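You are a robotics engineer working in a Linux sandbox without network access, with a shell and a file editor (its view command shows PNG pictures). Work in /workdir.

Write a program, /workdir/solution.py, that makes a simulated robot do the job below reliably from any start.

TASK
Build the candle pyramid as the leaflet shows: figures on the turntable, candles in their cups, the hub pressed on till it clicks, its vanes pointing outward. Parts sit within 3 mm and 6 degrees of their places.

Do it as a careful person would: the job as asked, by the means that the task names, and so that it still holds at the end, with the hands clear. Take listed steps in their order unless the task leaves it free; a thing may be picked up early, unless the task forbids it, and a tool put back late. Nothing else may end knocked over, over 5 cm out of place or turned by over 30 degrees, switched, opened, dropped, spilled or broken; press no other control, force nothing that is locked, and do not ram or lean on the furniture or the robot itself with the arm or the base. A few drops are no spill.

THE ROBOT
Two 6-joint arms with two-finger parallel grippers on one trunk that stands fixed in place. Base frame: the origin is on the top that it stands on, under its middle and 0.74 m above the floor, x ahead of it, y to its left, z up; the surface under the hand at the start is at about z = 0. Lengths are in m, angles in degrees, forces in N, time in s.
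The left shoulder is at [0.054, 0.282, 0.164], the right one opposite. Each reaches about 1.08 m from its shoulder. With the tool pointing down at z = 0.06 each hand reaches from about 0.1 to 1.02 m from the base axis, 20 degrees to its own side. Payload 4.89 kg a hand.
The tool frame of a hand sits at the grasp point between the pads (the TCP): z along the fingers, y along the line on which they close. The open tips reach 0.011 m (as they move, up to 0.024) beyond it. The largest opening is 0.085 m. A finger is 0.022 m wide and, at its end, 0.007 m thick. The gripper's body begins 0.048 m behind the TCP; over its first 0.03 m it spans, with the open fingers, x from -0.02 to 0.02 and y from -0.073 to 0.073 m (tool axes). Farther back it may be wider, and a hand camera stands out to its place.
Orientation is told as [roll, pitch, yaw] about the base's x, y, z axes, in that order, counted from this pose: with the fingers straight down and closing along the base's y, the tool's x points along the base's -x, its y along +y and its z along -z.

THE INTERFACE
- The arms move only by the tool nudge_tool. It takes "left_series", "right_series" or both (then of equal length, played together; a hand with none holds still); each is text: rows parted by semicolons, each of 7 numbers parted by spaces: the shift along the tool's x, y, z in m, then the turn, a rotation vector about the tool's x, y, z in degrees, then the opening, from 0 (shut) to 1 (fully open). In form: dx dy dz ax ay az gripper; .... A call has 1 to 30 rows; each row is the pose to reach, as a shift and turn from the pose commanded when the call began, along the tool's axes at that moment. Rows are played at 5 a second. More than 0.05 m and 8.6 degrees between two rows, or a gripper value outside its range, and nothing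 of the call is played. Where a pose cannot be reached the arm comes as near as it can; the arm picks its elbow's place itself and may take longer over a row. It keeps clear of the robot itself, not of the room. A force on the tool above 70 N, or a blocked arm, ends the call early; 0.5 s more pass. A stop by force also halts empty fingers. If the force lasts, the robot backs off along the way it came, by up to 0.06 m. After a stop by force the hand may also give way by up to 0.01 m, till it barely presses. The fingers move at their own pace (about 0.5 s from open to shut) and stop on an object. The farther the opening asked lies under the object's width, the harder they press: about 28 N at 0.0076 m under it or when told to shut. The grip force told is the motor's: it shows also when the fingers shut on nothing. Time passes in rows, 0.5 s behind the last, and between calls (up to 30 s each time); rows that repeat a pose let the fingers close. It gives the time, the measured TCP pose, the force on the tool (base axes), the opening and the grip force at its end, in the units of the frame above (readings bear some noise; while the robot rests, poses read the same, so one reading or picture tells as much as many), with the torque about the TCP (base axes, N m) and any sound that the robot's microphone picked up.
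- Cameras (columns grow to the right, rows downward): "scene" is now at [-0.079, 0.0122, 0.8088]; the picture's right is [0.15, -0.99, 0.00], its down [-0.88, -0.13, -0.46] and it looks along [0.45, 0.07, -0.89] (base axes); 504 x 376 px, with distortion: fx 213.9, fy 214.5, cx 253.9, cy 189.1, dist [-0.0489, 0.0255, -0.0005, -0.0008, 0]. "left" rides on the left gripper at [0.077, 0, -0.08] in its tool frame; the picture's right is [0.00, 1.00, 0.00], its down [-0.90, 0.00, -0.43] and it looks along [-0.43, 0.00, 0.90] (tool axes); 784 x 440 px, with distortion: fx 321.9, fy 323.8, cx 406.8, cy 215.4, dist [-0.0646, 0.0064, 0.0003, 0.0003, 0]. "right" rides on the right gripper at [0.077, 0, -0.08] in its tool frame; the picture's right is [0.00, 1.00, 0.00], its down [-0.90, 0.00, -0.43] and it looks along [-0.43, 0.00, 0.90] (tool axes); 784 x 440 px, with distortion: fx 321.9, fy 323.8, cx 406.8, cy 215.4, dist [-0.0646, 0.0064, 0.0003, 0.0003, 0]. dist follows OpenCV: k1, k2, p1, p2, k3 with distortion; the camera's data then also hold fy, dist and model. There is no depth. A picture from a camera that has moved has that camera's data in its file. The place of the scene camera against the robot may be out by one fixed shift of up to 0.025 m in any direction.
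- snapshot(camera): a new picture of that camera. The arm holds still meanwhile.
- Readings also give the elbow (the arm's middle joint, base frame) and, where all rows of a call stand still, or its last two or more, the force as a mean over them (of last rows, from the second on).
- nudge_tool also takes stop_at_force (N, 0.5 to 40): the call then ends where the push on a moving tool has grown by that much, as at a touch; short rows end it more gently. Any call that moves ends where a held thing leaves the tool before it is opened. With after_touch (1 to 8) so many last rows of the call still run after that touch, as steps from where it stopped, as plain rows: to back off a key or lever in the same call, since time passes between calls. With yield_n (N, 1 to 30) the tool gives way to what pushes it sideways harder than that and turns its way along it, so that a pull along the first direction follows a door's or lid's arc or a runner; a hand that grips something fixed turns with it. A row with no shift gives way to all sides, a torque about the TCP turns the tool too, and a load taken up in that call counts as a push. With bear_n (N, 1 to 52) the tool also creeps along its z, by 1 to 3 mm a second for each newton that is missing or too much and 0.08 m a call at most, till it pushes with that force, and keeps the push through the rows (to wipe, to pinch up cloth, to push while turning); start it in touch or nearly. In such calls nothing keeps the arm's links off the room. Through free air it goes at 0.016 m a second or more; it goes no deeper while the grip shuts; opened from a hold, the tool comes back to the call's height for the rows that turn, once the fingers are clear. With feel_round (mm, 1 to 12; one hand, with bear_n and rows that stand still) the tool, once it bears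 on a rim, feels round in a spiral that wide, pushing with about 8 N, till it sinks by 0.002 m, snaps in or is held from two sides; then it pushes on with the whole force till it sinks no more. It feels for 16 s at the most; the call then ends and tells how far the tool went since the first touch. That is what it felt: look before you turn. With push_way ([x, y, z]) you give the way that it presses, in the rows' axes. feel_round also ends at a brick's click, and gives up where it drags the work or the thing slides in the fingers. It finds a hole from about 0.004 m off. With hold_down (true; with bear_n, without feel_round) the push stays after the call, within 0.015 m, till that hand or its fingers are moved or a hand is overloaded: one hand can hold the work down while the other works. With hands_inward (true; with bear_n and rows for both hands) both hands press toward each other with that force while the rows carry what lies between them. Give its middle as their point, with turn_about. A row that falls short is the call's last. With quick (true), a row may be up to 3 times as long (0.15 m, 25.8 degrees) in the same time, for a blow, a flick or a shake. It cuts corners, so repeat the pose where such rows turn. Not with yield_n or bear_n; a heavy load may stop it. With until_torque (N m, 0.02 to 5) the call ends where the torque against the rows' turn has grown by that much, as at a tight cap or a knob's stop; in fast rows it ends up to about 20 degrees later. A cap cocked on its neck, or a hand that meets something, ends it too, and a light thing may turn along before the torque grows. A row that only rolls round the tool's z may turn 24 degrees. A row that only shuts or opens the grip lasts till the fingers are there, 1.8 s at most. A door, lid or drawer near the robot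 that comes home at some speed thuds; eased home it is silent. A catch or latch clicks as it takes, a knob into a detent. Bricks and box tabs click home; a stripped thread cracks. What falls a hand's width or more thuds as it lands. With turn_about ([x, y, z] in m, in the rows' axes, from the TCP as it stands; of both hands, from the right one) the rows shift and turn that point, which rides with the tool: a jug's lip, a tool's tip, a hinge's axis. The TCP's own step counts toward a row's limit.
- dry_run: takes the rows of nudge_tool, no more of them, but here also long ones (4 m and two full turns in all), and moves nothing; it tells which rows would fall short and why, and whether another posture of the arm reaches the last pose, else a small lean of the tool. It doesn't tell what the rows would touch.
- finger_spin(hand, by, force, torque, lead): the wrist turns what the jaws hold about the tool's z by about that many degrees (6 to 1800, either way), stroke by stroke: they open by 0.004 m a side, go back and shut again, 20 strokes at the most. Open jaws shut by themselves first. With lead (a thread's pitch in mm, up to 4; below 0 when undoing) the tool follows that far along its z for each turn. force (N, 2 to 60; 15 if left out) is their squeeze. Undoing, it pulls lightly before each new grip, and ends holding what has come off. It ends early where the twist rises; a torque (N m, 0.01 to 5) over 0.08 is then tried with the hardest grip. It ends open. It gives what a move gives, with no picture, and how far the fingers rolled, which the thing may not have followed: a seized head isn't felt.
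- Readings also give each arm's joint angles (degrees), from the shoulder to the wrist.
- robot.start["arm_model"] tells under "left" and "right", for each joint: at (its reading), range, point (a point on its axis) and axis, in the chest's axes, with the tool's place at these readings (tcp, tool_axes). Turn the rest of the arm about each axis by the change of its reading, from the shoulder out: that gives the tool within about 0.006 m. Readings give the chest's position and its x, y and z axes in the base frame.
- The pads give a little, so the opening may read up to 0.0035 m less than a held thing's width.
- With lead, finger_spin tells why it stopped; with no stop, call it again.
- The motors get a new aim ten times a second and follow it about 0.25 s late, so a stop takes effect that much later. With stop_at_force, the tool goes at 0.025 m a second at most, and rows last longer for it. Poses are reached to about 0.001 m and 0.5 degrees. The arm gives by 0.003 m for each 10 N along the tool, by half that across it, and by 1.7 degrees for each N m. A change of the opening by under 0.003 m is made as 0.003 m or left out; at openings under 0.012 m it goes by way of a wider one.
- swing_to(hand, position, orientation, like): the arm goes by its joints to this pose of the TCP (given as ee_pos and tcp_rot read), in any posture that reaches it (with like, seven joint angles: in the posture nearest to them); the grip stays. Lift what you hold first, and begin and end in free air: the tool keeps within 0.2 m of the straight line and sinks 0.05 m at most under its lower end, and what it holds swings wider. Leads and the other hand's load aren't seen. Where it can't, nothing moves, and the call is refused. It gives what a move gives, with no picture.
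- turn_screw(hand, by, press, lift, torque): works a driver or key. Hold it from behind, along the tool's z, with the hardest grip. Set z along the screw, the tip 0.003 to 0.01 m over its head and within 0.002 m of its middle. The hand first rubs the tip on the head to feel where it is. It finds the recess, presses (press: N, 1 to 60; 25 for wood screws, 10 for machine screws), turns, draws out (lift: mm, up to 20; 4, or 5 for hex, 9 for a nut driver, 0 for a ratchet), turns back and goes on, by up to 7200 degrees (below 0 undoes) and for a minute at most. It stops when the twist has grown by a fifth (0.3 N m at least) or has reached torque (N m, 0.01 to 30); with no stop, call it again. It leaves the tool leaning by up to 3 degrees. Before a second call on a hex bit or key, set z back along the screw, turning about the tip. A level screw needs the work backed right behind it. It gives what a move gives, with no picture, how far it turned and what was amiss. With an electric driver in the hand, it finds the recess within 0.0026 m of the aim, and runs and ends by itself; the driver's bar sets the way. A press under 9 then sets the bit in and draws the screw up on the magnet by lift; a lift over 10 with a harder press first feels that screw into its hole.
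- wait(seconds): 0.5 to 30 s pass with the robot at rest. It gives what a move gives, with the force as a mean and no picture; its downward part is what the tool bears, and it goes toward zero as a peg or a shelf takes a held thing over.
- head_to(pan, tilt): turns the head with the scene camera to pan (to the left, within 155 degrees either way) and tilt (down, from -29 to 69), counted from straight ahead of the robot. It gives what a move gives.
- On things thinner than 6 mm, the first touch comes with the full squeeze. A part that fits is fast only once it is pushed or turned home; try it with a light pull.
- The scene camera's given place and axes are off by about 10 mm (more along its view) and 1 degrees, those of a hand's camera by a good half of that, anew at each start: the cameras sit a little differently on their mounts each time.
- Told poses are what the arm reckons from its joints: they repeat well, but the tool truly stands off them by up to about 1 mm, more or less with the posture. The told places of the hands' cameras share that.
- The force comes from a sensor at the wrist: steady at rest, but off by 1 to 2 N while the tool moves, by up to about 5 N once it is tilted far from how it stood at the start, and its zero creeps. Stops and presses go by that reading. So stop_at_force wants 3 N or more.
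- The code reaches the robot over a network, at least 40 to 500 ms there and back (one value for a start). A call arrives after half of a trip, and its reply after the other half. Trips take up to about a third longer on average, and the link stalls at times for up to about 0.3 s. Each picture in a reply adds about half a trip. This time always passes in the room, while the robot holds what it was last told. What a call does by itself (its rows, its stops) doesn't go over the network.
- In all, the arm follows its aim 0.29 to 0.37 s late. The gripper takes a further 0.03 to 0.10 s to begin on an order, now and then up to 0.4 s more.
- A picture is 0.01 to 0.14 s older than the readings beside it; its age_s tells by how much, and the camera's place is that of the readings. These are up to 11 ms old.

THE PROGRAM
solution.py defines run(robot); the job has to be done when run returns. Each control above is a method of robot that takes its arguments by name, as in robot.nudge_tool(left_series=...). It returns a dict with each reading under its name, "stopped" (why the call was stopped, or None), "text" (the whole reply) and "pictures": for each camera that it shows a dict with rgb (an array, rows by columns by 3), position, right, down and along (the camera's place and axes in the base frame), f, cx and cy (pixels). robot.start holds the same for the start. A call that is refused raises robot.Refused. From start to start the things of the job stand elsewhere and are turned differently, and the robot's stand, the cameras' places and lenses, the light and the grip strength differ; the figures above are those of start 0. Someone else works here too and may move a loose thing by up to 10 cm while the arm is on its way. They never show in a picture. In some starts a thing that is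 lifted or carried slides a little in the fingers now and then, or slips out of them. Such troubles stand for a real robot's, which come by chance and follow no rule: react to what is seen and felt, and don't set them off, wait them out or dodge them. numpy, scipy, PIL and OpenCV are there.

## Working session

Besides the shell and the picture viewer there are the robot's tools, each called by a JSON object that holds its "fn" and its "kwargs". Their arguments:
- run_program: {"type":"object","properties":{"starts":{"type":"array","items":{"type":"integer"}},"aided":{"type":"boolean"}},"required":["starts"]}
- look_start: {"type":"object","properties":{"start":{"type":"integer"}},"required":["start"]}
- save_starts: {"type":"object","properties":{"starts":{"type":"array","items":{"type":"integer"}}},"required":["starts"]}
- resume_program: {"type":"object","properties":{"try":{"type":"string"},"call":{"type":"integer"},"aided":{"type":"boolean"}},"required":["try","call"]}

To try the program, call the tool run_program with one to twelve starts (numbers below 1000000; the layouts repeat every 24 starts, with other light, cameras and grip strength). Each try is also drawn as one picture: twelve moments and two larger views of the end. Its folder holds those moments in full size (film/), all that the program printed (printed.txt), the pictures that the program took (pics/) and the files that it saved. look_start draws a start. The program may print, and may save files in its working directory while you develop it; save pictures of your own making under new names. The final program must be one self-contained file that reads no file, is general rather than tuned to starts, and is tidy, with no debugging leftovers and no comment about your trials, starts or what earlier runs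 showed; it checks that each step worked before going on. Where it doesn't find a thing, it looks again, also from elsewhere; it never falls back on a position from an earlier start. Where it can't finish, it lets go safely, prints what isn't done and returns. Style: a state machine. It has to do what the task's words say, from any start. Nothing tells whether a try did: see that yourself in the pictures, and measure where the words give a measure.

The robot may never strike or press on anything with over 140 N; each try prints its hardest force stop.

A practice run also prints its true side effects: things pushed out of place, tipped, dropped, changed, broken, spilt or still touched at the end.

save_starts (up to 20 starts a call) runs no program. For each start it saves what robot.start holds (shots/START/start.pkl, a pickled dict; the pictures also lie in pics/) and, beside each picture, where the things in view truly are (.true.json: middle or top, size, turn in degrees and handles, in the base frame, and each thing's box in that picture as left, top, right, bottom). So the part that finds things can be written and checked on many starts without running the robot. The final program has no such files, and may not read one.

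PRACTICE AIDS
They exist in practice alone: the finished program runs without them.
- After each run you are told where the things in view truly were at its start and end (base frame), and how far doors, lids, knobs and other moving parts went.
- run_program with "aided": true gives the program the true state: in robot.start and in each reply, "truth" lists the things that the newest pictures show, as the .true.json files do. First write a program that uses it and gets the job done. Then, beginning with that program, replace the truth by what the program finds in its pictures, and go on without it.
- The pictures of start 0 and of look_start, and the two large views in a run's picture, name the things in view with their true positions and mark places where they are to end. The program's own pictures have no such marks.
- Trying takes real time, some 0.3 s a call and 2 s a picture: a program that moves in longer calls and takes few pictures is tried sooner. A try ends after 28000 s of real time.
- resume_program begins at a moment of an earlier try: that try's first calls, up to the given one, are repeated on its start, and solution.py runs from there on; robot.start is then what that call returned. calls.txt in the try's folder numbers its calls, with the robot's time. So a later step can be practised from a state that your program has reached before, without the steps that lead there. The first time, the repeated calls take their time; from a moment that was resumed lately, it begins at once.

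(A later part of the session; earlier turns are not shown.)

View /workdir/v/scenes0.png

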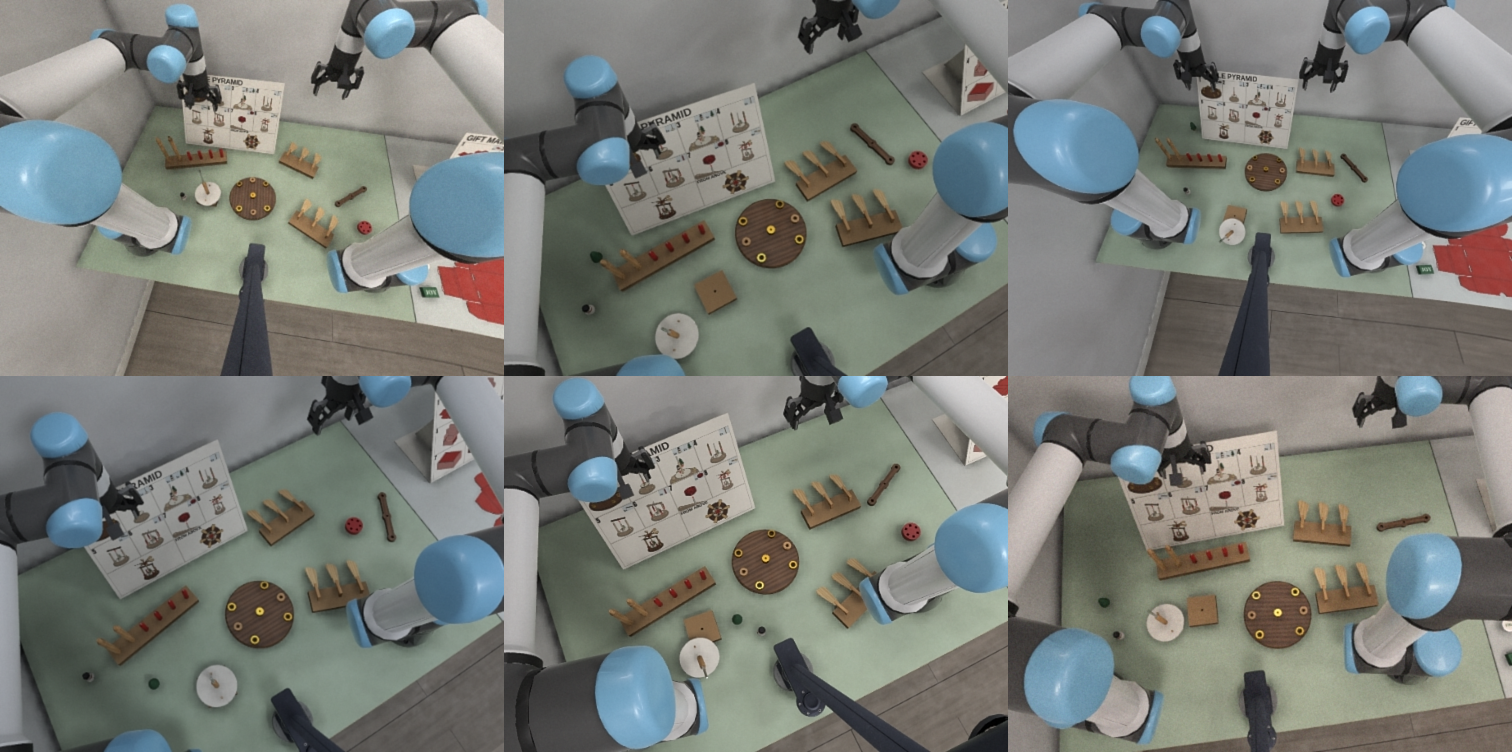

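View /workdir/v/scenes1.png

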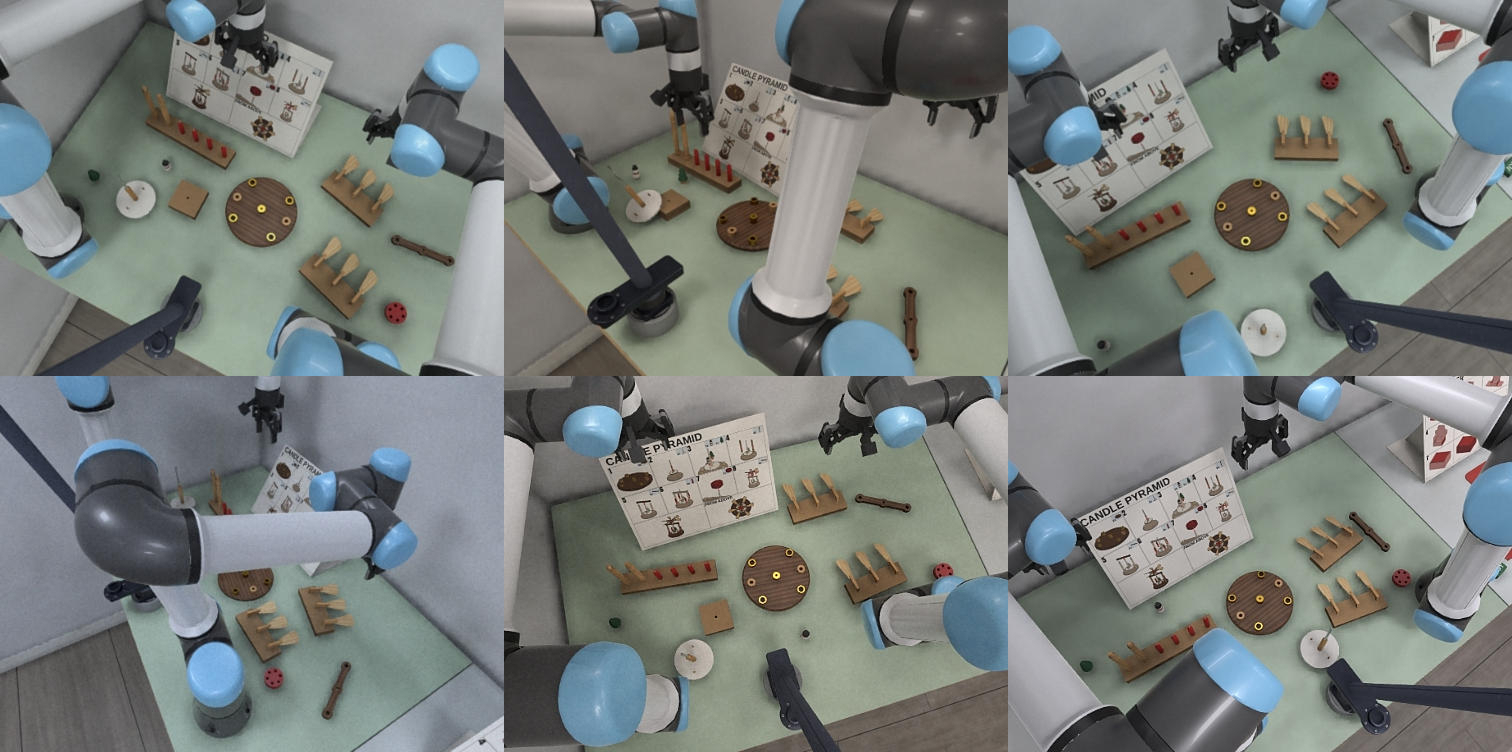

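View /workdir/v/scenes2.png

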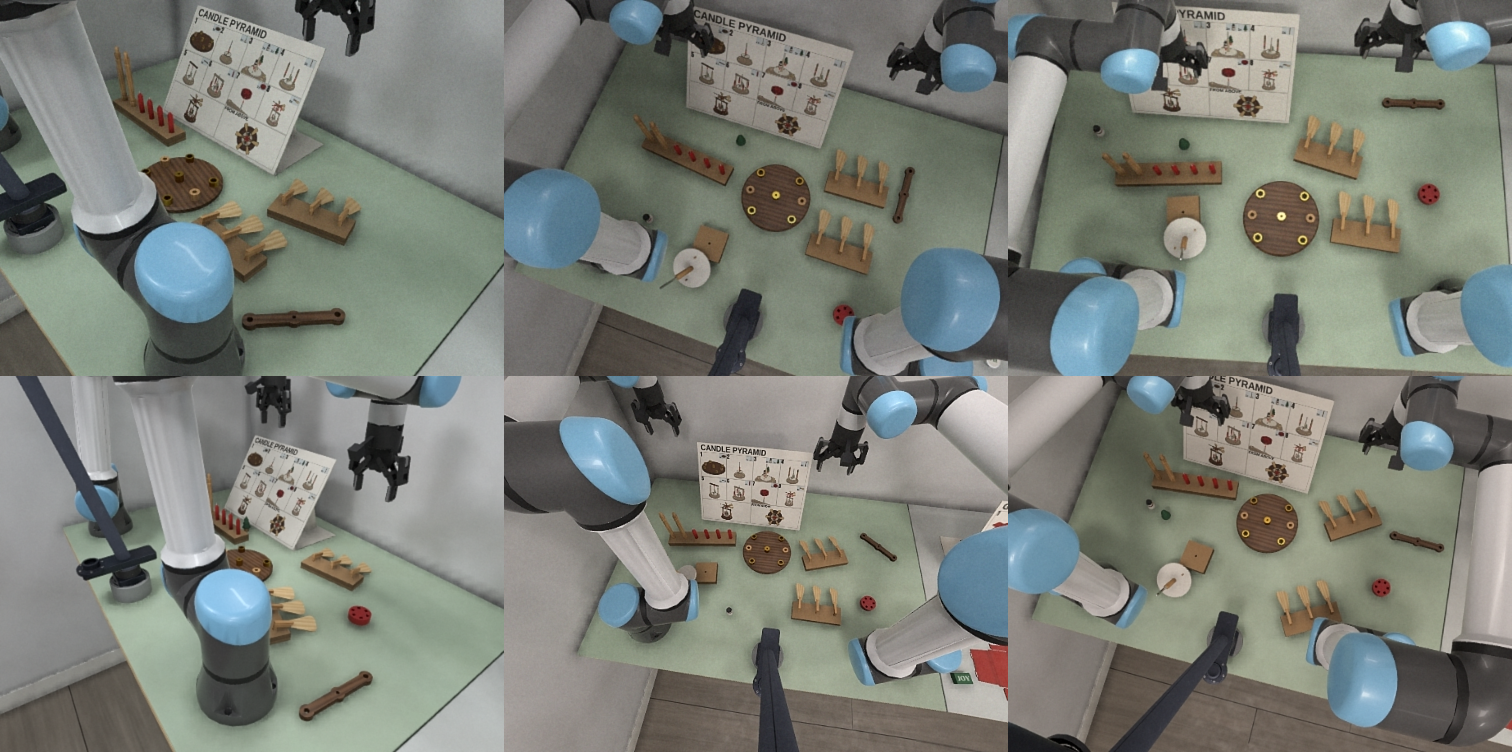

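View /workdir/v/scenes3.png

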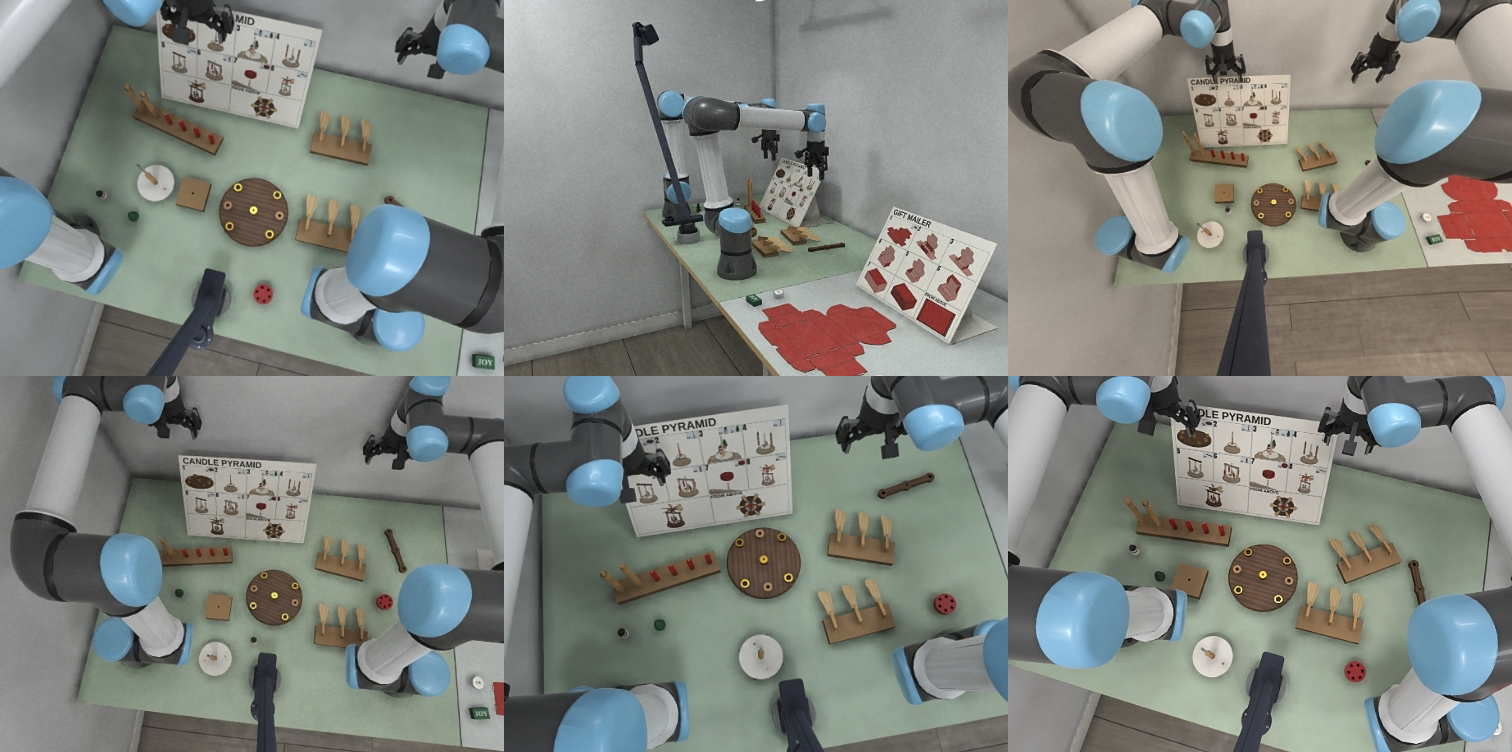

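```bash
cd /workdir && python3 -c "
import json,glob,pickle
names={}
for s in range(24):
    th={}
    for c in ['scene','left','right']:
        for t in json.load(open(f'shots/{s}/pics/000_{c}.true.json'))['things']:
            th[(t['name'],tuple(t['centre']))]=t
    for k,t in sorted(th.items()):
        names.setdefault(t['name'],[]).append((s,t))
for n,l in names.items():
    print(n,len(l), set(tuple(t['size']) for s,t in l))
    if n not in('fan vane','small candle'):
        for s,t in l: print('   ',s,t['centre'],t['yaw'],t['tilt'],t['foot_top_z'])
"
```

```text
crossbar 24 {(0.169, 0.025, 0.012)}
    0 [0.353, -0.367, 0.006] -53.0 0 [0.0, 0.012]
    1 [0.427, -0.472, 0.006] -169.0 0 [0.0, 0.012]
    2 [0.436, -0.387, 0.006] 38.0 0 [0.0, 0.012]
    3 [0.35, -0.572, 0.006] 155.0 0 [0.0, 0.012]
    4 [0.376, -0.502, 0.006] -62.0 0 [0.0, 0.012]
    5 [0.452, -0.505, 0.006] 94.0 0 [0.0, 0.012]
    6 [0.406, -0.491, 0.006] 93.0 0 [0.0, 0.012]
    7 [0.33, -0.393, 0.006] -154.0 0 [0.0, 0.012]
    8 [0.24, -0.417, 0.006] -20.0 0 [0.0, 0.012]
    9 [0.343, -0.53, 0.006] 31.0 0 [0.0, 0.012]
    10 [0.41, -0.446, 0.006] 62.0 0 [0.0, 0.012]
    11 [0.339, -0.383, 0.006] 4.0 0 [0.0, 0.012]
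    12 [0.221, -0.475, 0.006] -39.0 0 [0.0, 0.012]
    13 [0.456, -0.317, 0.006] -1.0 0 [0.0, 0.012]
    14 [0.596, -0.329, 0.006] 92.0 0 [0.0, 0.012]
    15 [0.203, -0.538, 0.006] 177.0 0 [0.0, 0.012]
    16 [0.476, -0.401, 0.006] 52.0 0 [0.0, 0.012]
    17 [0.435, -0.494, 0.006] 88.0 0 [0.0, 0.012]
    18 [0.347, -0.479, 0.006] -115.0 0 [0.0, 0.012]
    19 [0.487, -0.372, 0.006] 174.0 0 [0.0, 0.012]
    20 [0.314, -0.546, 0.006] -3.0 0 [0.0, 0.012]
    21 [0.481, -0.426, 0.006] 19.0 0 [0.0, 0.012]
    22 [0.538, -0.417, 0.006] 101.0 0 [0.0, 0.012]
    23 [0.356, -0.339, 0.006] -158.0 0 [0.0, 0.012]
fan vane 129 {(0.106, 0.034, 0.029)}
pyramid base 24 {(0.192, 0.192, 0.034)}
    0 [0.281, 0.045, 0.017] 9.0 0 [0.0, 0.034]
    1 [0.332, -0.075, 0.017] 88.0 0 [0.0, 0.034]
    2 [0.372, 0.018, 0.017] -90.0 0 [0.0, 0.034]
    3 [0.283, -0.073, 0.017] -85.0 0 [0.0, 0.034]
    4 [0.305, -0.067, 0.017] -83.0 0 [0.0, 0.034]
    5 [0.224, -0.083, 0.017] -92.0 0 [0.0, 0.034]
    6 [0.317, -0.064, 0.017] -91.0 0 [0.0, 0.034]
    7 [0.341, 0.04, 0.017] 176.0 0 [0.0, 0.034]
    8 [0.306, 0.019, 0.017] -90.0 0 [0.0, 0.034]
    9 [0.314, -0.073, 0.017] -98.0 0 [0.0, 0.034]
    10 [0.275, -0.065, 0.017] -90.0 0 [0.0, 0.034]
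    11 [0.336, 0.037, 0.017] -82.0 0 [0.0, 0.034]
    12 [0.302, -0.059, 0.017] -100.0 0 [0.0, 0.034]
    13 [0.335, 0.022, 0.017] -85.0 0 [0.0, 0.034]
    14 [0.262, 0.016, 0.017] 90.0 0 [0.0, 0.034]
    15 [0.291, -0.067, 0.017] 97.0 0 [0.0, 0.034]
    16 [0.39, 0.048, 0.017] -86.0 0 [0.0, 0.034]
    17 [0.379, -0.029, 0.017] -89.0 0 [0.0, 0.034]
    18 [0.253, -0.05, 0.017] 93.0 0 [0.0, 0.034]
    19 [0.226, -0.013, 0.017] 2.0 0 [0.0, 0.034]
    20 [0.204, -0.082, 0.017] -91.0 0 [0.0, 0.034]
    21 [0.266, -0.006, 0.017] -104.0 0 [0.0, 0.034]
    22 [0.379, 0.008, 0.017] 179.0 0 [0.0, 0.034]
    23 [0.275, 0.085, 0.017] -88.0 0 [0.0, 0.034]
small candle 96 {(0.014, 0.014, 0.072)}
snowman 22 {(0.025, 0.025, 0.045)}
    0 [0.237, 0.323, 0.023] -175.0 0 [0.0, 0.045]
    1 [0.371, 0.422, 0.023] -89.0 0 [0.0, 0.045]
    2 [0.234, 0.344, 0.023] 82.0 0 [0.0, 0.045]
    3 [0.358, 0.402, 0.023] -41.0 0 [0.0, 0.045]
    4 [0.129, 0.028, 0.023] 176.0 0 [0.0, 0.045]
    5 [0.22, 0.363, 0.023] -62.0 0 [0.0, 0.045]
    6 [0.318, 0.225, 0.023] 56.0 0 [0.0, 0.045]
    7 [0.269, 0.459, 0.023] 112.0 0 [0.0, 0.045]
    8 [0.237, 0.478, 0.023] 23.0 0 [0.0, 0.045]
    9 [0.456, 0.17, 0.023] -178.0 0 [0.0, 0.045]
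    10 [0.099, -0.095, 0.023] -180.0 0 [0.0, 0.045]
    11 [0.475, 0.281, 0.023] 0.0 0 [0.0, 0.045]
    13 [0.166, 0.335, 0.023] 124.0 0 [0.0, 0.045]
    14 [0.464, 0.505, 0.023] -137.0 0 [0.0, 0.045]
    16 [0.13, 0.149, 0.023] 116.0 0 [0.0, 0.045]
    17 [0.345, 0.34, 0.023] 35.0 0 [0.0, 0.045]
    18 [0.195, 0.375, 0.023] -57.0 0 [0.0, 0.045]
    19 [0.415, 0.419, 0.023] 55.0 0 [0.0, 0.045]
    20 [0.179, 0.108, 0.023] 88.0 0 [0.0, 0.045]
    21 [0.115, 0.047, 0.023] -3.0 0 [0.0, 0.045]
    22 [0.25, 0.378, 0.023] -140.0 0 [0.0, 0.045]
    23 [0.253, 0.454, 0.023] 52.0 0 [0.0, 0.045]
turned post 47 {(0.016, 0.016, 0.17)}
    0 [0.391, 0.431, 0.093] -74.0 0 [0.008, 0.178]
    0 [0.403, 0.387, 0.093] -74.0 0 [0.008, 0.178]
    1 [0.405, 0.315, 0.093] -88.0 0 [0.008, 0.178]
    1 [0.407, 0.269, 0.093] -88.0 0 [0.008, 0.178]
    2 [0.379, 0.454, 0.093] -86.0 0 [0.008, 0.178]
    2 [0.382, 0.408, 0.093] -86.0 0 [0.008, 0.178]
    3 [0.378, 0.307, 0.093] -79.0 0 [0.008, 0.178]
    3 [0.387, 0.262, 0.093] -79.0 0 [0.008, 0.178]
    4 [0.296, 0.338, 0.093] -82.0 0 [0.008, 0.178]
    4 [0.303, 0.293, 0.093] -82.0 0 [0.008, 0.178]
    5 [0.397, 0.226, 0.093] -85.0 0 [0.008, 0.178]
    5 [0.401, 0.18, 0.093] -85.0 0 [0.008, 0.178]
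    6 [0.428, 0.277, 0.093] -95.0 0 [0.008, 0.178]
    6 [0.433, 0.323, 0.093] -95.0 0 [0.008, 0.178]
    7 [0.416, 0.44, 0.093] -88.0 0 [0.008, 0.178]
    7 [0.417, 0.394, 0.093] -88.0 0 [0.008, 0.178]
    8 [0.433, 0.356, 0.093] -97.0 0 [0.008, 0.178]
    8 [0.439, 0.401, 0.093] -97.0 0 [0.008, 0.178]
    9 [0.398, 0.3, 0.093] -90.0 0 [0.008, 0.178]
    9 [0.398, 0.346, 0.093] -90.0 0 [0.008, 0.178]
    10 [0.366, 0.295, 0.093] -96.0 0 [0.008, 0.178]
    10 [0.371, 0.34, 0.093] -96.0 0 [0.008, 0.178]
    11 [0.366, 0.381, 0.093] -94.0 0 [0.008, 0.178]
    11 [0.368, 0.427, 0.093] -94.0 0 [0.008, 0.178]
    12 [0.408, 0.292, 0.093] -91.0 0 [0.008, 0.178]
    12 [0.409, 0.338, 0.093] -91.0 0 [0.008, 0.178]
    13 [0.374, 0.367, 0.093] -97.0 0 [0.008, 0.178]
    13 [0.38, 0.412, 0.093] -97.0 0 [0.008, 0.178]
    14 [0.35, 0.423, 0.093] -85.0 0 [0.008, 0.178]
    14 [0.354, 0.377, 0.093] -85.0 0 [0.008, 0.178]
    15 [0.385, 0.269, 0.093] -90.0 0 [0.008, 0.178]
    15 [0.385, 0.315, 0.093] -90.0 0 [0.008, 0.178]
    16 [0.396, 0.429, 0.093] -83.0 0 [0.008, 0.178]
    16 [0.402, 0.383, 0.093] -83.0 0 [0.008, 0.178]
    17 [0.434, 0.338, 0.093] -85.0 0 [0.008, 0.178]
    17 [0.439, 0.292, 0.093] -85.0 0 [0.008, 0.178]
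    18 [0.455, 0.293, 0.093] -102.0 0 [0.008, 0.178]
    18 [0.464, 0.338, 0.093] -102.0 0 [0.008, 0.178]
    19 [0.429, 0.274, 0.093] -102.0 0 [0.008, 0.178]
    19 [0.439, 0.319, 0.093] -102.0 0 [0.008, 0.178]
    20 [0.454, 0.222, 0.093] -101.0 0 [0.008, 0.178]
    20 [0.463, 0.267, 0.093] -101.0 0 [0.008, 0.178]
    21 [0.369, 0.356, 0.093] -81.0 0 [0.008, 0.178]
    22 [0.359, 0.372, 0.093] -80.0 0 [0.008, 0.178]
    22 [0.366, 0.327, 0.093] -80.0 0 [0.008, 0.178]
    23 [0.334, 0.455, 0.093] -83.0 0 [0.008, 0.178]
    23 [0.34, 0.41, 0.093] -83.0 0 [0.008, 0.178]
turntable 21 {(0.104, 0.104, 0.2)}
    0 [0.26, 0.225, 0.108] -90.0 0 [0.008, 0.208]
    1 [0.209, 0.253, 0.1] -124.0 0 [0.0, 0.2]
    2 [0.053, 0.127, 0.093] -106.0 23 [-0.023, 0.208]
    3 [0.17, 0.122, 0.108] -94.0 0 [0.008, 0.208]
    4 [0.105, 0.2, 0.093] -89.0 23 [-0.023, 0.208]
    5 [0.238, 0.229, 0.1] 124.0 0 [0.0, 0.2]
    6 [0.197, 0.248, 0.1] 81.0 0 [0.0, 0.2]
    7 [0.157, 0.297, 0.093] 104.0 23 [-0.024, 0.209]
    8 [0.051, 0.163, 0.1] -50.0 0 [0.0, 0.2]
    9 [0.271, 0.403, 0.1] -66.0 0 [0.0, 0.2]
    10 [0.117, 0.209, 0.1] 80.0 0 [0.0, 0.2]
    11 [0.131, -0.016, 0.1] 96.0 0 [0.0, 0.2]
    13 [0.051, 0.18, 0.093] -97.0 23 [-0.023, 0.208]
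    14 [0.167, 0.24, 0.093] 48.0 23 [-0.027, 0.212]
    16 [0.229, 0.369, 0.093] -23.0 23 [-0.027, 0.212]
    17 [0.103, 0.188, 0.093] -130.0 23 [-0.028, 0.213]
    18 [0.264, 0.235, 0.1] -21.0 0 [0.0, 0.2]
    20 [0.085, 0.175, 0.1] -18.0 0 [0.0, 0.2]
    21 [0.045, 0.162, 0.1] -162.0 0 [0.0, 0.2]
    22 [0.141, 0.054, 0.108] -70.0 0 [0.008, 0.208]
    23 [0.033, 0.151, 0.1] 162.0 0 [0.0, 0.2]
turned fir 18 {(0.029, 0.029, 0.056)}
    1 [0.488, 0.359, 0.028] -98.0 0 [0.0, 0.056]
    2 [0.579, 0.401, 0.028] 117.0 0 [0.0, 0.056]
    3 [0.258, 0.262, 0.028] -136.0 0 [0.0, 0.056]
    4 [0.187, 0.074, 0.028] -74.0 0 [0.0, 0.056]
    5 [0.319, 0.402, 0.028] -33.0 0 [0.0, 0.056]
    6 [0.206, 0.388, 0.028] 46.0 0 [0.0, 0.056]
    7 [0.348, 0.334, 0.028] 100.0 0 [0.0, 0.056]
    10 [0.27, 0.395, 0.028] -13.0 0 [0.0, 0.056]
    11 [0.438, 0.516, 0.028] 42.0 0 [0.0, 0.056]
    13 [0.461, 0.169, 0.028] -164.0 0 [0.0, 0.056]
    14 [0.44, 0.277, 0.028] -141.0 0 [0.0, 0.056]
    15 [0.447, 0.13, 0.028] 21.0 0 [0.0, 0.056]
    17 [0.323, 0.283, 0.028] 163.0 0 [0.0, 0.056]
    18 [0.159, 0.269, 0.028] -158.0 0 [0.0, 0.056]
    19 [0.176, 0.4, 0.028] 179.0 0 [0.0, 0.056]
    21 [0.244, 0.315, 0.028] -180.0 0 [0.0, 0.056]
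    22 [0.258, 0.288, 0.028] -68.0 0 [0.0, 0.056]
    23 [0.199, 0.358, 0.028] 157.0 0 [0.0, 0.056]
leaflet 1 {(0.42, 0.193, 0.265)}
    12 [0.57, 0.037, 0.133] -88.0 0 [0.0, 0.265]
parts holder 1 {(0.17, 0.06, 0.02)}
    12 [0.426, -0.335, 0.01] -73.0 0 [0.0, 0.02]
fan hub 1 {(0.052, 0.052, 0.024)}
    15 [0.4, -0.416, 0.012] -132.0 0 [0.0, 0.024]
```

```bash
cd /workdir && cat > devlib.py <<'EOF'
import numpy as np, pickle, time
from scipy.spatial.transform import Rotation as Rot
R0=np.diag([-1.,1.,-1.])
def rpy(r,p,y): return Rot.from_euler('xyz',[r,p,y],degrees=True).as_matrix()@R0
class Arm:
    def __init__(s,robot,side):
        s.r=robot; s.side=side; s.last=robot.start; s.sync(); s.g=min(1,robot.start[side+'_grip_width']/0.085)
    def meas(s):
        return np.array(s.last[s.side+'_ee_pos']), rpy(*s.last[s.side+'_tcp_rot'])
    def sync(s): s.p,s.R=s.meas()
    def rows(s,poses):
        out=[]
        for p,R,g in poses:
            d=s.R.T@(p-s.p); a=Rot.from_matrix(s.R.T@R).as_rotvec(degrees=True)
            out.append(' '.join(f'{v:.5f}' for v in [*d,*a,g]))
        return '; '.join(out)
    def move(s,p=None,R=None,g=None,step=0.04,ang=8,hold=0,**kw):
        p=s.p if p is None else np.array(p,float); R=s.R if R is None else R; g=s.g if g is None else g
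        rv=Rot.from_matrix(s.R.T@R).as_rotvec()
        n=max(1,int(np.ceil(np.linalg.norm(p-s.p)/step)),int(np.ceil(np.degrees(np.linalg.norm(rv))/ang)))
        poses=[(s.p+(p-s.p)*k/n, s.R@Rot.from_rotvec(rv*k/n).as_matrix(),g) for k in range(1,n+1)]+[(p,R,g)]*hold
        for i in range(0,len(poses),30):
            ch=poses[i:i+30]
            s.last=s.r.nudge_tool(**{s.side+'_series':s.rows(ch)},**kw)
            s.p,s.R,s.g=ch[-1]
            if s.last['stopped']:
                print('STOP',s.last['stopped']); s.sync(); break
        return s.last
    def snap(s,name=None):
        s.last=s.r.snapshot(camera=s.side)
        if name: pickle.dump(s.last,open(name+'.pkl','wb'))
        return s.last
CAM=np.array([0.077,0,-0.08]); AL=np.array([-0.4311,0,0.9023])
def view(target,dist,R):
    return np.array(target)-R@(CAM+AL*dist)
EOF
cat > solution.py <<'EOF'
import sys; sys.path.insert(0,'/workdir')
from devlib import *
def run(robot):
    L=Arm(robot,'left'); R=Arm(robot,'right')
    print(robot.start.get('truth'))
    t=time.time()
    r=L.move([0.35,0.25,0.36]); print(r['text'],r['pictures'].keys(),time.time()-t)
    r=R.move([0.35,-0.35,0.36]); print(r['text'],r['pictures'].keys(),time.time()-t)
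    r=R.snap('r_top'); print(r['text'],r.get('truth'),time.time()-t)
    r=L.snap('l_top'); print(r['text'],r.get('truth'))
    Rv=rpy(0,-25,0)
    for i,y in enumerate([0.26,0.16,0.06]):
        L.move([0.52,y,0.26],Rv,hold=1); r=L.snap(f'leaf{i}'); print(r.get('truth'))
    for i,y in enumerate([0.06,0.16,0.26]):
        L.move([0.50,y,0.17],Rv,hold=1); r=L.snap(f'leafb{i}')
    L.move([0.45,0.25,0.36],rpy(0,0,0))
    print(time.time()-t)
EOF
```

```text
(no output)
```

{"fn": "run_program", "kwargs": {"starts": [0], "aided": true}}

```text
start 0: the program ran to its end; ended at 17 s after 17 calls; force stops 0; side effects: none; picture: runs/003_start0/film.png
truly, at the start (base frame, m): pyramid base middle [0.281, 0.045, 0.017], turned 9.0 degrees; turntable middle [0.26, 0.225, 0.108], turned -90.0 degrees; snowman middle [0.237, 0.323, 0.023], turned -175.0 degrees; turned post middle [0.391, 0.431, 0.093], turned -74.0 degrees; turned post middle [0.403, 0.387, 0.093], turned -74.0 degrees; small candle middle [0.415, 0.343, 0.044], turned -74.0 degrees; small candle middle [0.428, 0.298, 0.044], turned -74.0 degrees; small candle middle [0.44, 0.254, 0.044], turned -74.0 degrees; small candle middle [0.452, 0.21, 0.044], turned -74.0 degrees; crossbar middle [0.353, -0.367, 0.006], turned -53.0 degrees; fan vane middle [0.256, -0.165, 0.018], turned -28.0 degrees; fan vane middle [0.228, -0.22, 0.018], turned -28.0 degrees; fan vane middle [0.199, -0.275, 0.018], turned -28.0 degrees; fan vane middle [0.542, -0.095, 0.018], turned -22.0 degrees; fan vane middle [0.519, -0.153, 0.018], turned -22.0 degrees; fan vane middle [0.496, -0.21, 0.018], turned -21.0 degrees
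truly, at the end (base frame, m): pyramid base middle [0.281, 0.045, 0.017], turned 9.0 degrees; turntable middle [0.26, 0.225, 0.108], turned -90.0 degrees; turned fir middle [0.176, 0.497, 0.028], turned 179.0 degrees; snowman middle [0.237, 0.323, 0.023], turned -175.0 degrees; turned post middle [0.391, 0.431, 0.093], turned -74.0 degrees; turned post middle [0.403, 0.387, 0.093], turned -74.0 degrees; small candle middle [0.415, 0.343, 0.044], turned -74.0 degrees; small candle middle [0.428, 0.298, 0.044], turned -74.0 degrees; small candle middle [0.44, 0.254, 0.044], turned -74.0 degrees; small candle middle [0.452, 0.21, 0.044], turned -74.0 degrees; crossbar middle [0.353, -0.367, 0.006], turned -53.0 degrees; fan vane middle [0.256, -0.165, 0.018], turned -28.0 degrees; fan vane middle [0.228, -0.22, 0.018], turned -28.0 degrees; fan vane middle [0.199, -0.275, 0.018], turned -28.0 degrees; fan vane middle [0.542, -0.095, 0.018], turned -22.0 degrees; fan vane middle [0.519, -0.153, 0.018], turned -22.0 degrees
aw': -22.0, 'tilt': 16, 'foot_top_z': [-0.012, 0.048]}, {'name': 'fan vane', 'centre': [0.496, -0.21, 0.018], 'size': [0.106, 0.034, 0.029], 'yaw': -21.0, 'tilt': 17, 'foot_top_z': [-0.012, 0.048]}]
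[{'name': 'pyramid base', 'centre': [0.281, 0.045, 0.017], 'size': [0.192, 0.192, 0.034], 'yaw': 9.0, 'tilt': 0, 'foot_top_z': [0.0, 0.034]}, {'name': 'turntable', 'centre': [0.26, 0.225, 0.108], 'size': [0.104, 0.104, 0.2], 'yaw': -90.0, 'tilt': 0, 'foot_top_z': [0.008, 0.208]}, {'name': 'snowman', 'centre': [0.237, 0.323, 0.023], 'size': [0.025, 0.025, 0.045], 'yaw': -175.0, 'tilt': 0, 'foot_top_z': [0.0, 0.045]}, {'name': 'turned post', 'centre': [0.391, 0.431, 0.093], 'size': [0.016, 0.016, 0.17], 'yaw': -74.0, 'tilt': 0, 'foot_top_z': [0.008, 0.178]}, {'name': 'turned post', 'centre': [0.403, 0.387, 0.093], 'size': [0.016, 0.016, 0.17], 'yaw': -74.0, 'tilt': 0, 'foot_top_z': [0.008, 0.178]}, {'name': 'small candle', 'centre': [0.415, 0.343, 0.044], 'size': [0.014, 0.014, 0.072], 'yaw': -74.0, 'tilt': 0, 'foot_top_z': [0.008, 0.08]}, {'name': 'small candle', 'centre': [0.428, 0.298, 0.044], 'size': [0.014, 0.014, 0.072], 'yaw': -74.0, 'tilt': 0, 'foot_top_z': [0.008, 0.08]}, {'name': 'small candle', 'centre': [0.44, 0.254, 0.044], 'size': [0.014, 0.014, 0.072], 'yaw': -74.0, 'tilt': 0, 'foot_top_z': [0.008, 0.08]}, {'name': 'small candle', 'centre': [0.452, 0.21, 0.044], 'size': [0.014, 0.014, 0.072], 'yaw': -74.0, 'tilt': 0, 'foot_top_z': [0.008, 0.08]}, {'name': 'crossbar', 'centre': [0.353, -0.367, 0.006], 'size': [0.169, 0.025, 0.012], 'yaw': -53.0, 'tilt': 0, 'foot_top_z': [0.0, 0.012]}, {'name': 'fan vane', 'centre': [0.256, -0.165, 0.018], 'size': [0.106, 0.034, 0.029], 'yaw': -28.0, 'tilt': 16, 'foot_top_z': [-0.011, 0.048]}, {'name': 'fan vane', 'centre': [0.228, -0.22, 0.018], 'size': [0.106, 0.034, 0.029], 'yaw': -28.0, 'tilt': 16, 'foot_top_z': [-0.011, 0.047]}, {'name': 'fan vane', 'centre': [0.199, -0.275, 0.018], 'size': [0.106, 0.034, 0.029], 'yaw': -28.0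, 'tilt': 15, 'foot_top_z': [-0.011, 0.047]}, {'name': 'fan vane', 'centre': [0.542, -0.095, 0.018], 'size': [0.106, 0.034, 0.029], 'yaw': -22.0, 'tilt': 17, 'foot_top_z': [-0.012, 0.048]}, {'name': 'fan vane', 'centre': [0.519, -0.153, 0.018], 'size': [0.106, 0.034, 0.029], 'yaw': -22.0, 'tilt': 16, 'foot_top_z': [-0.012, 0.048]}, {'name': 'fan vane', 'centre': [0.496, -0.21, 0.018], 'size': [0.106, 0.034, 0.029], 'yaw': -21.0, 'tilt': 17, 'foot_top_z': [-0.012, 0.048]}]
12.837026834487915
```

```bash
cd /workdir && ls -R runs/003_start0 | head -80; cat runs/003_start0/calls.txt | cut -c1-200; grep -v "^\[{" runs/003_start0/printed.txt | cut -c1-300 | head -90
```

```text
runs/003_start0:
calls.txt
film
film.png
l_top.pkl
leaf0.pkl
leaf1.pkl
leaf2.pkl
leafb0.pkl
leafb1.pkl
leafb2.pkl
pics
printed.txt
r_top.pkl
solution.py

runs/003_start0/film:
00_0s.png
01_0s.png
02_6s.png
03_6s.png
04_6s.png
05_11s.png
06_11s.png
07_17s.png
08_17s.png
09_17s.png
10_17s.png
11_17s.png

runs/003_start0/pics:
000_left.json
000_left.png
000_right.json
000_right.png
000_scene.json
000_scene.png
003_right.json
003_right.png
004_left.json
004_left.png
007_left.json
007_left.png
009_left.json
009_left.png
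011_left.json
011_left.png
014_left.json
014_left.png
016_left.json
016_left.png
018_left.json
018_left.png
1 1.7 s nudge_tool
2 3.9 s nudge_tool
3 4.0 s snapshot
4 4.3 s snapshot
5 6.3 s nudge_tool
6 6.4 s snapshot
7 8.1 s nudge_tool
8 8.2 s snapshot
9 9.8 s nudge_tool
10 9.8 s snapshot
11 11.4 s nudge_tool
12 11.6 s snapshot
13 13.2 s nudge_tool
14 13.3 s snapshot
15 14.9 s nudge_tool
16 15.0 s snapshot
17 16.8 s nudge_tool
t: 1.7
left_ee_pos: [0.3501, 0.25, 0.3599]
left_tcp_rot: [0.0, -0.2, 0.0]
left_contact_force: [0.4, -0.2, -0.2]
left_moment: [0.04, 0.04, 0.01]
left_grip_width: 0.0853
left_gripper_force: 0.0
left_joint angles: [6.9, -25.2, 0.0, 107.4, 82.4, 90.0, 6.9]
left_elbow: [-0.1199, 0.435, 0.549]
right_ee_pos: [0.5357, -0.1668, 0.3441]
right_tcp_rot: [0.0, 0.0, 0.1]
right_contact_force: [0.0, -0.1, 0.2]
right_moment: [0.02, 0.0, 0.0]
right_grip_width: 0.0853
right_gripper_force: 0.1
right_joint angles: [13.6, 4.0, 0.0, 86.2, 90.2, 90.0, 13.6]
right_elbow: [0.087, -0.4061, 0.588]
left joints allow a turn about the tool's z of: [180.0, -160.0]
chest position: [0.0, 0.0, 0.164]
chest axes: [[1.0, 0.0001, 0.0], [-0.0001, 1.0, 0.0], [0.0, 0.0, 1.0]]
head pan, tilt: [8.5, 62.7] dict_keys([]) 0.7216024398803711
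t: 3.9
left_ee_pos: [0.3503, 0.2499, 0.3599]
left_tcp_rot: [0.0, 0.0, 0.0]
left_contact_force: [0.1, -0.3, -0.7]
left_moment: [0.05, -0.01, 0.0]
left_grip_width: 0.0853
left_gripper_force: 0.1
left_joint angles: [6.9, -25.0, 0.0, 107.3, 82.2, 90.0, 6.9]
left_elbow: [-0.119, 0.4349, 0.549]
right_ee_pos: [0.3501, -0.3496, 0.3594]
right_tcp_rot: [0.2, -0.2, 0.1]
right_contact_force: [0.0, 0.3, 0.2]
right_moment: [-0.05, 0.01, -0.02]
right_grip_width: 0.0853
right_gripper_force: 0.0
right_joint angles: [-13.2, -31.1, 0.0, 110.3, 79.4, 89.8, -13.3]
right_elbow: [-0.152, -0.3632, 0.5281]
right joints allow a turn about the tool's z of: [180.0, -160.0]
chest position: [0.0, 0.0, 0.164]
chest axes: [[1.0, -0.0001, 0.0], [0.0001, 1.0, 0.0], [0.0, 0.0, 1.0]]
head pan, tilt: [8.5, 62.7] dict_keys([]) 1.585674524307251
taken [{'name': 'pyramid base', 'centre': [0.281, 0.045, 0.017], 'size': [0.192, 0.192, 0.034], 'yaw': 9.0, 'tilt': 0, 'foot_top_z': [0.0, 0.034]}, {'name': 'turntable', 'centre': [0.26, 0.225, 0.108], 'size': [0.104, 0.104, 0.2], 'yaw': -90.0, 'tilt': 0, 'foot_top_z': [0.008, 0.208]}, {'name': 'sno
taken [{'name': 'pyramid base', 'centre': [0.281, 0.045, 0.017], 'size': [0.192, 0.192, 0.034], 'yaw': 9.0, 'tilt': 0, 'foot_top_z': [0.0, 0.034]}, {'name': 'turntable', 'centre': [0.26, 0.225, 0.108], 'size': [0.104, 0.104, 0.2], 'yaw': -90.0, 'tilt': 0, 'foot_top_z': [0.008, 0.208]}, {'name': 'tur
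12.837026834487915
```

View /workdir/runs/003_start0/film.png

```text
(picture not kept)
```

```bash
cd /workdir && cat > mont.py <<'EOF'
import sys
from PIL import Image, ImageDraw
def mont(files,out,cols=2,scale=1,rot=False,crop=None):
    ims=[Image.open(f).convert('RGB') for f in files]
    if crop: ims=[i.crop(crop) for i in ims]
    if rot: ims=[i.rotate(180) for i in ims]
    ims=[i.resize((int(i.width*scale),int(i.height*scale)),Image.LANCZOS) for i in ims]
    w=max(i.width for i in ims);h=max(i.height for i in ims)
    o=Image.new('RGB',(w*cols,h*((len(ims)+cols-1)//cols)))
    for k,i in enumerate(ims):
        ImageDraw.Draw(i).text((3,3),'/'.join(files[k].split('/')[-3::2]),fill=(255,255,0))
        o.paste(i,((k%cols)*w,(k//cols)*h))
    o.save(out)
if __name__=='__main__':
    import argparse
    a=argparse.ArgumentParser();a.add_argument('f',nargs='+');a.add_argument('-o',default='/workdir/v/m.png');a.add_argument('-c',type=int,default=2);a.add_argument('-s',type=float,default=1);a.add_argument('-r',action='store_true');a.add_argument('--crop',type=int,nargs=4)
    a=a.parse_args();mont(a.f,a.o,a.c,a.s,a.r,a.crop)
EOF
python3 mont.py -r runs/003_start0/pics/0{07,09,11,14,16,18}_left.png
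```

```text
(no output)
```

View /workdir/v/m.png

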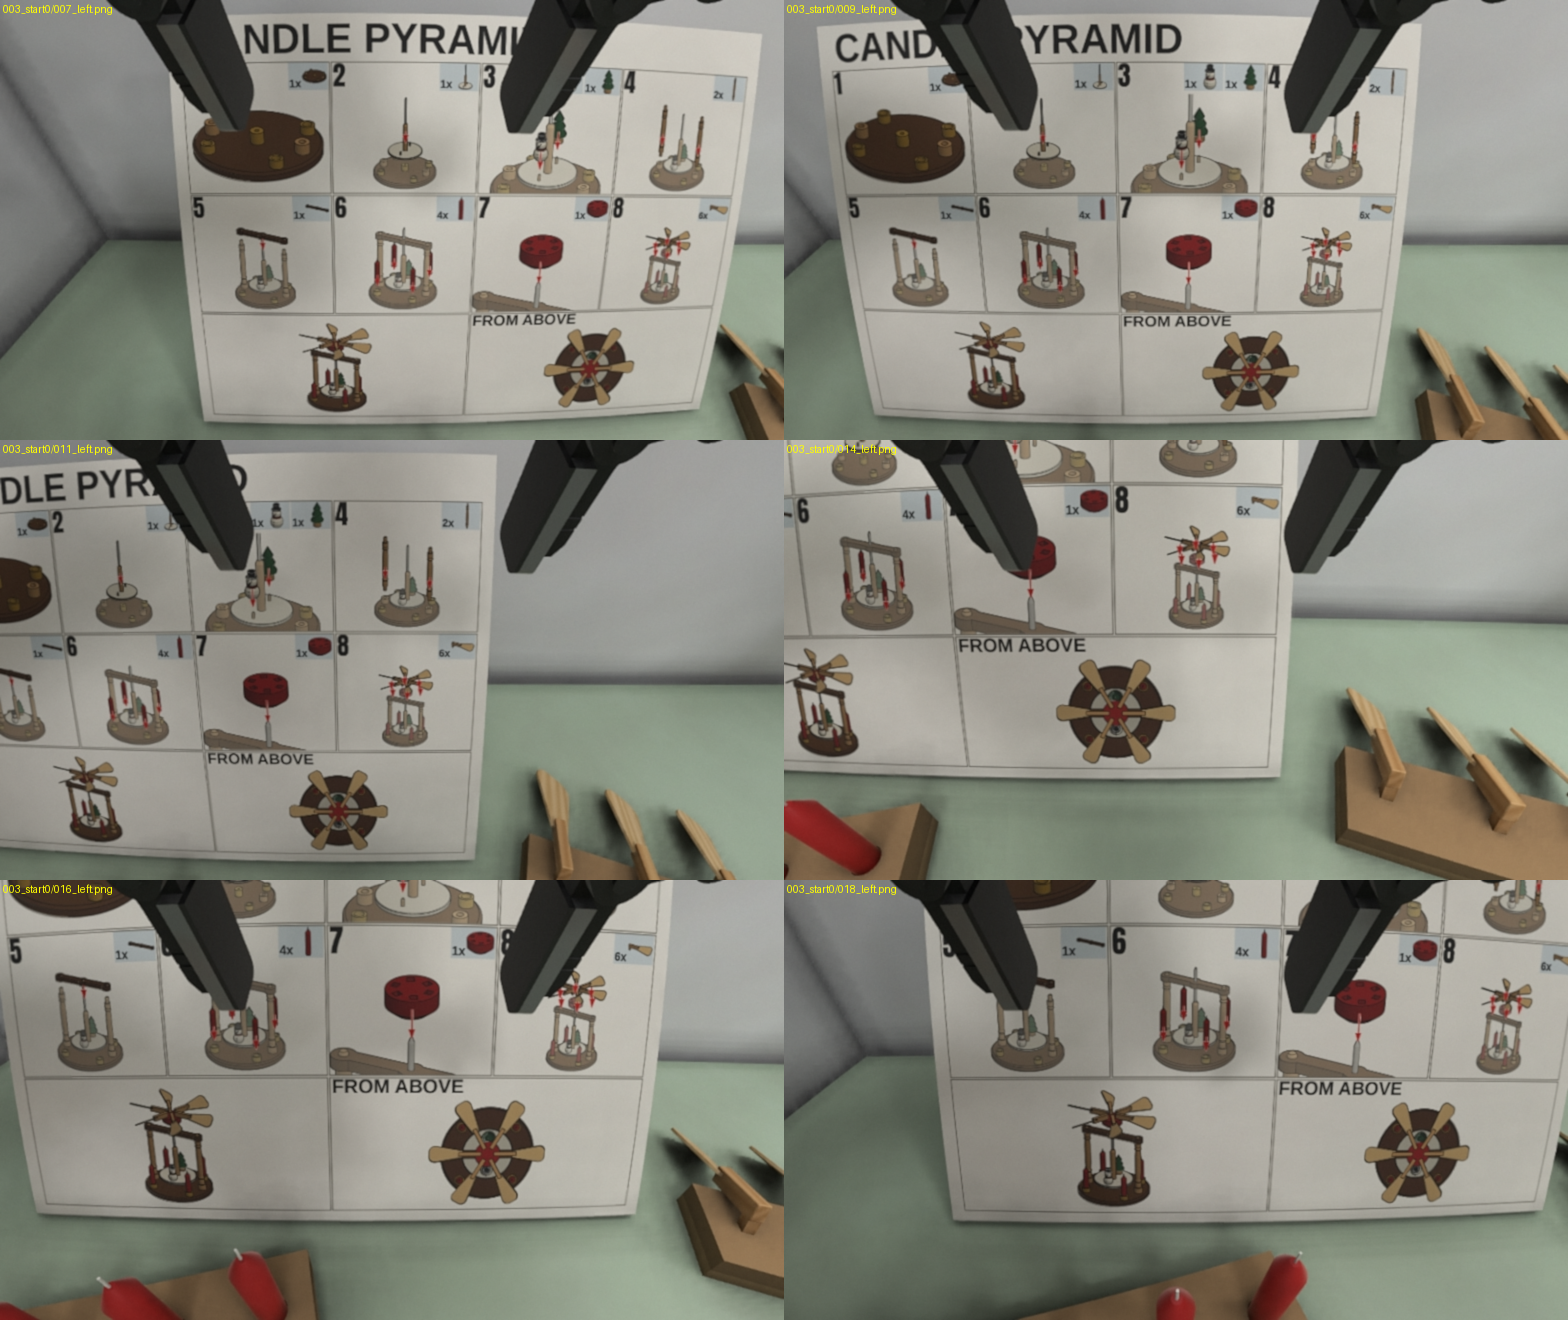

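```bash
cd /workdir && cat > solution.py <<'EOF'
import sys; sys.path.insert(0,'/workdir')
from devlib import *
def run(robot):
    L=Arm(robot,'left'); R=Arm(robot,'right')
    L.move([0.40,0.25,0.36]); R.move([0.35,-0.35,0.36])
    Rv=rpy(0,-25,0)
    for i,(x,y,z) in enumerate([(0.625,0.12,0.225),(0.59,0.22,0.16),(0.59,0.02,0.16),(0.56,0.12,0.11)]):
        L.move([x,y,z],Rv,hold=2); r=L.snap(f'leaf{i}')
    L.move([0.45,0.15,0.30],rpy(0,0,0))
    D=rpy(0,25,0)
    def look(A,t,d,Rr,name,z=0.30):
        p=view(t,d,Rr)
        A.move([p[0],p[1],max(z,p[2])],Rr); A.move(p,hold=2); r=A.snap(name); A.move([p[0],p[1],max(z,p[2])])
    look(L,[0.281,0.045,0.02],0.2,D,'base0')
    look(L,[0.281,0.045,0.02],0.17,rpy(0,-10,0),'base1')
    look(L,[0.26,0.225,0.09],0.22,rpy(0,-35,60),'tt0')
    look(L,[0.237,0.323,0.02],0.16,rpy(0,0,90),'snow0')
    look(L,[0.40,0.41,0.1],0.19,rpy(0,-45,10),'post0')
    look(L,[0.44,0.254,0.04],0.17,rpy(0,-10,0),'cand0')
    look(R,[0.353,-0.367,0.006],0.135,rpy(0,0,37),'bar0',0.2)
    look(R,[0.353,-0.367,0.006],0.15,rpy(0,25,37),'bar1',0.2)
    look(R,[0.228,-0.22,0.03],0.15,rpy(0,25,-28),'vane0',0.2)
    look(R,[0.496,-0.21,0.03],0.15,rpy(0,-40,69),'vane1',0.2)
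    look(R,[0.519,-0.153,0.03],0.15,rpy(0,-30,-22),'vane2',0.2)
    look(R,[0.235,-0.39,0.02],0.14,rpy(0,25,0),'hub0',0.2)
EOF
```

```text
(no output)
```

{"fn": "run_program", "kwargs": {"starts": [0], "aided": true}}

```text
start 0: the program ran to its end; ended at 89 s after 59 calls; force stops 0; side effects: none; picture: runs/004_start0/film.png
truly, at the start (base frame, m): pyramid base middle [0.281, 0.045, 0.017], turned 9.0 degrees; turntable middle [0.26, 0.225, 0.108], turned -90.0 degrees; snowman middle [0.237, 0.323, 0.023], turned -175.0 degrees; turned post middle [0.391, 0.431, 0.093], turned -74.0 degrees; turned post middle [0.403, 0.387, 0.093], turned -74.0 degrees; small candle middle [0.415, 0.343, 0.044], turned -74.0 degrees; small candle middle [0.428, 0.298, 0.044], turned -74.0 degrees; small candle middle [0.44, 0.254, 0.044], turned -74.0 degrees; small candle middle [0.452, 0.21, 0.044], turned -74.0 degrees; crossbar middle [0.353, -0.367, 0.006], turned -53.0 degrees; fan vane middle [0.256, -0.165, 0.018], turned -28.0 degrees; fan vane middle [0.228, -0.22, 0.018], turned -28.0 degrees; fan vane middle [0.199, -0.275, 0.018], turned -28.0 degrees; fan vane middle [0.542, -0.095, 0.018], turned -22.0 degrees; fan vane middle [0.519, -0.153, 0.018], turned -22.0 degrees; fan vane middle [0.496, -0.21, 0.018], turned -21.0 degrees
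truly, at the end (base frame, m): pyramid base middle [0.281, 0.045, 0.017], turned 9.0 degrees; turntable middle [0.26, 0.225, 0.108], turned -90.0 degrees; turned fir middle [0.176, 0.497, 0.028], turned 179.0 degrees; snowman middle [0.237, 0.323, 0.023], turned -175.0 degrees; turned post middle [0.391, 0.431, 0.093], turned -74.0 degrees; turned post middle [0.403, 0.387, 0.093], turned -74.0 degrees; small candle middle [0.415, 0.343, 0.044], turned -74.0 degrees; small candle middle [0.428, 0.298, 0.044], turned -74.0 degrees; small candle middle [0.44, 0.254, 0.044], turned -74.0 degrees; small candle middle [0.452, 0.21, 0.044], turned -74.0 degrees; crossbar middle [0.353, -0.367, 0.006], turned -53.0 degrees; fan vane middle [0.256, -0.165, 0.018], turned -28.0 degrees; fan vane middle [0.228, -0.22, 0.018], turned -28.0 degrees; fan vane middle [0.199, -0.275, 0.018], turned -28.0 degrees; fan vane middle [0.542, -0.095, 0.018], turned -22.0 degrees; fan vane middle [0.519, -0.153, 0.018], turned -22.0 degrees
```

```bash
cd /workdir && F=($(ls runs/004_start0/pics/*.png | tail -n +4)); python3 mont.py -r ${F[@]:0:4} -o v/a.png;  python3 mont.py -r ${F[@]:4:6} -o v/b.png;  python3 mont.py -r ${F[@]:10:6} -o v/c.png
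```

```text
(no output)
```

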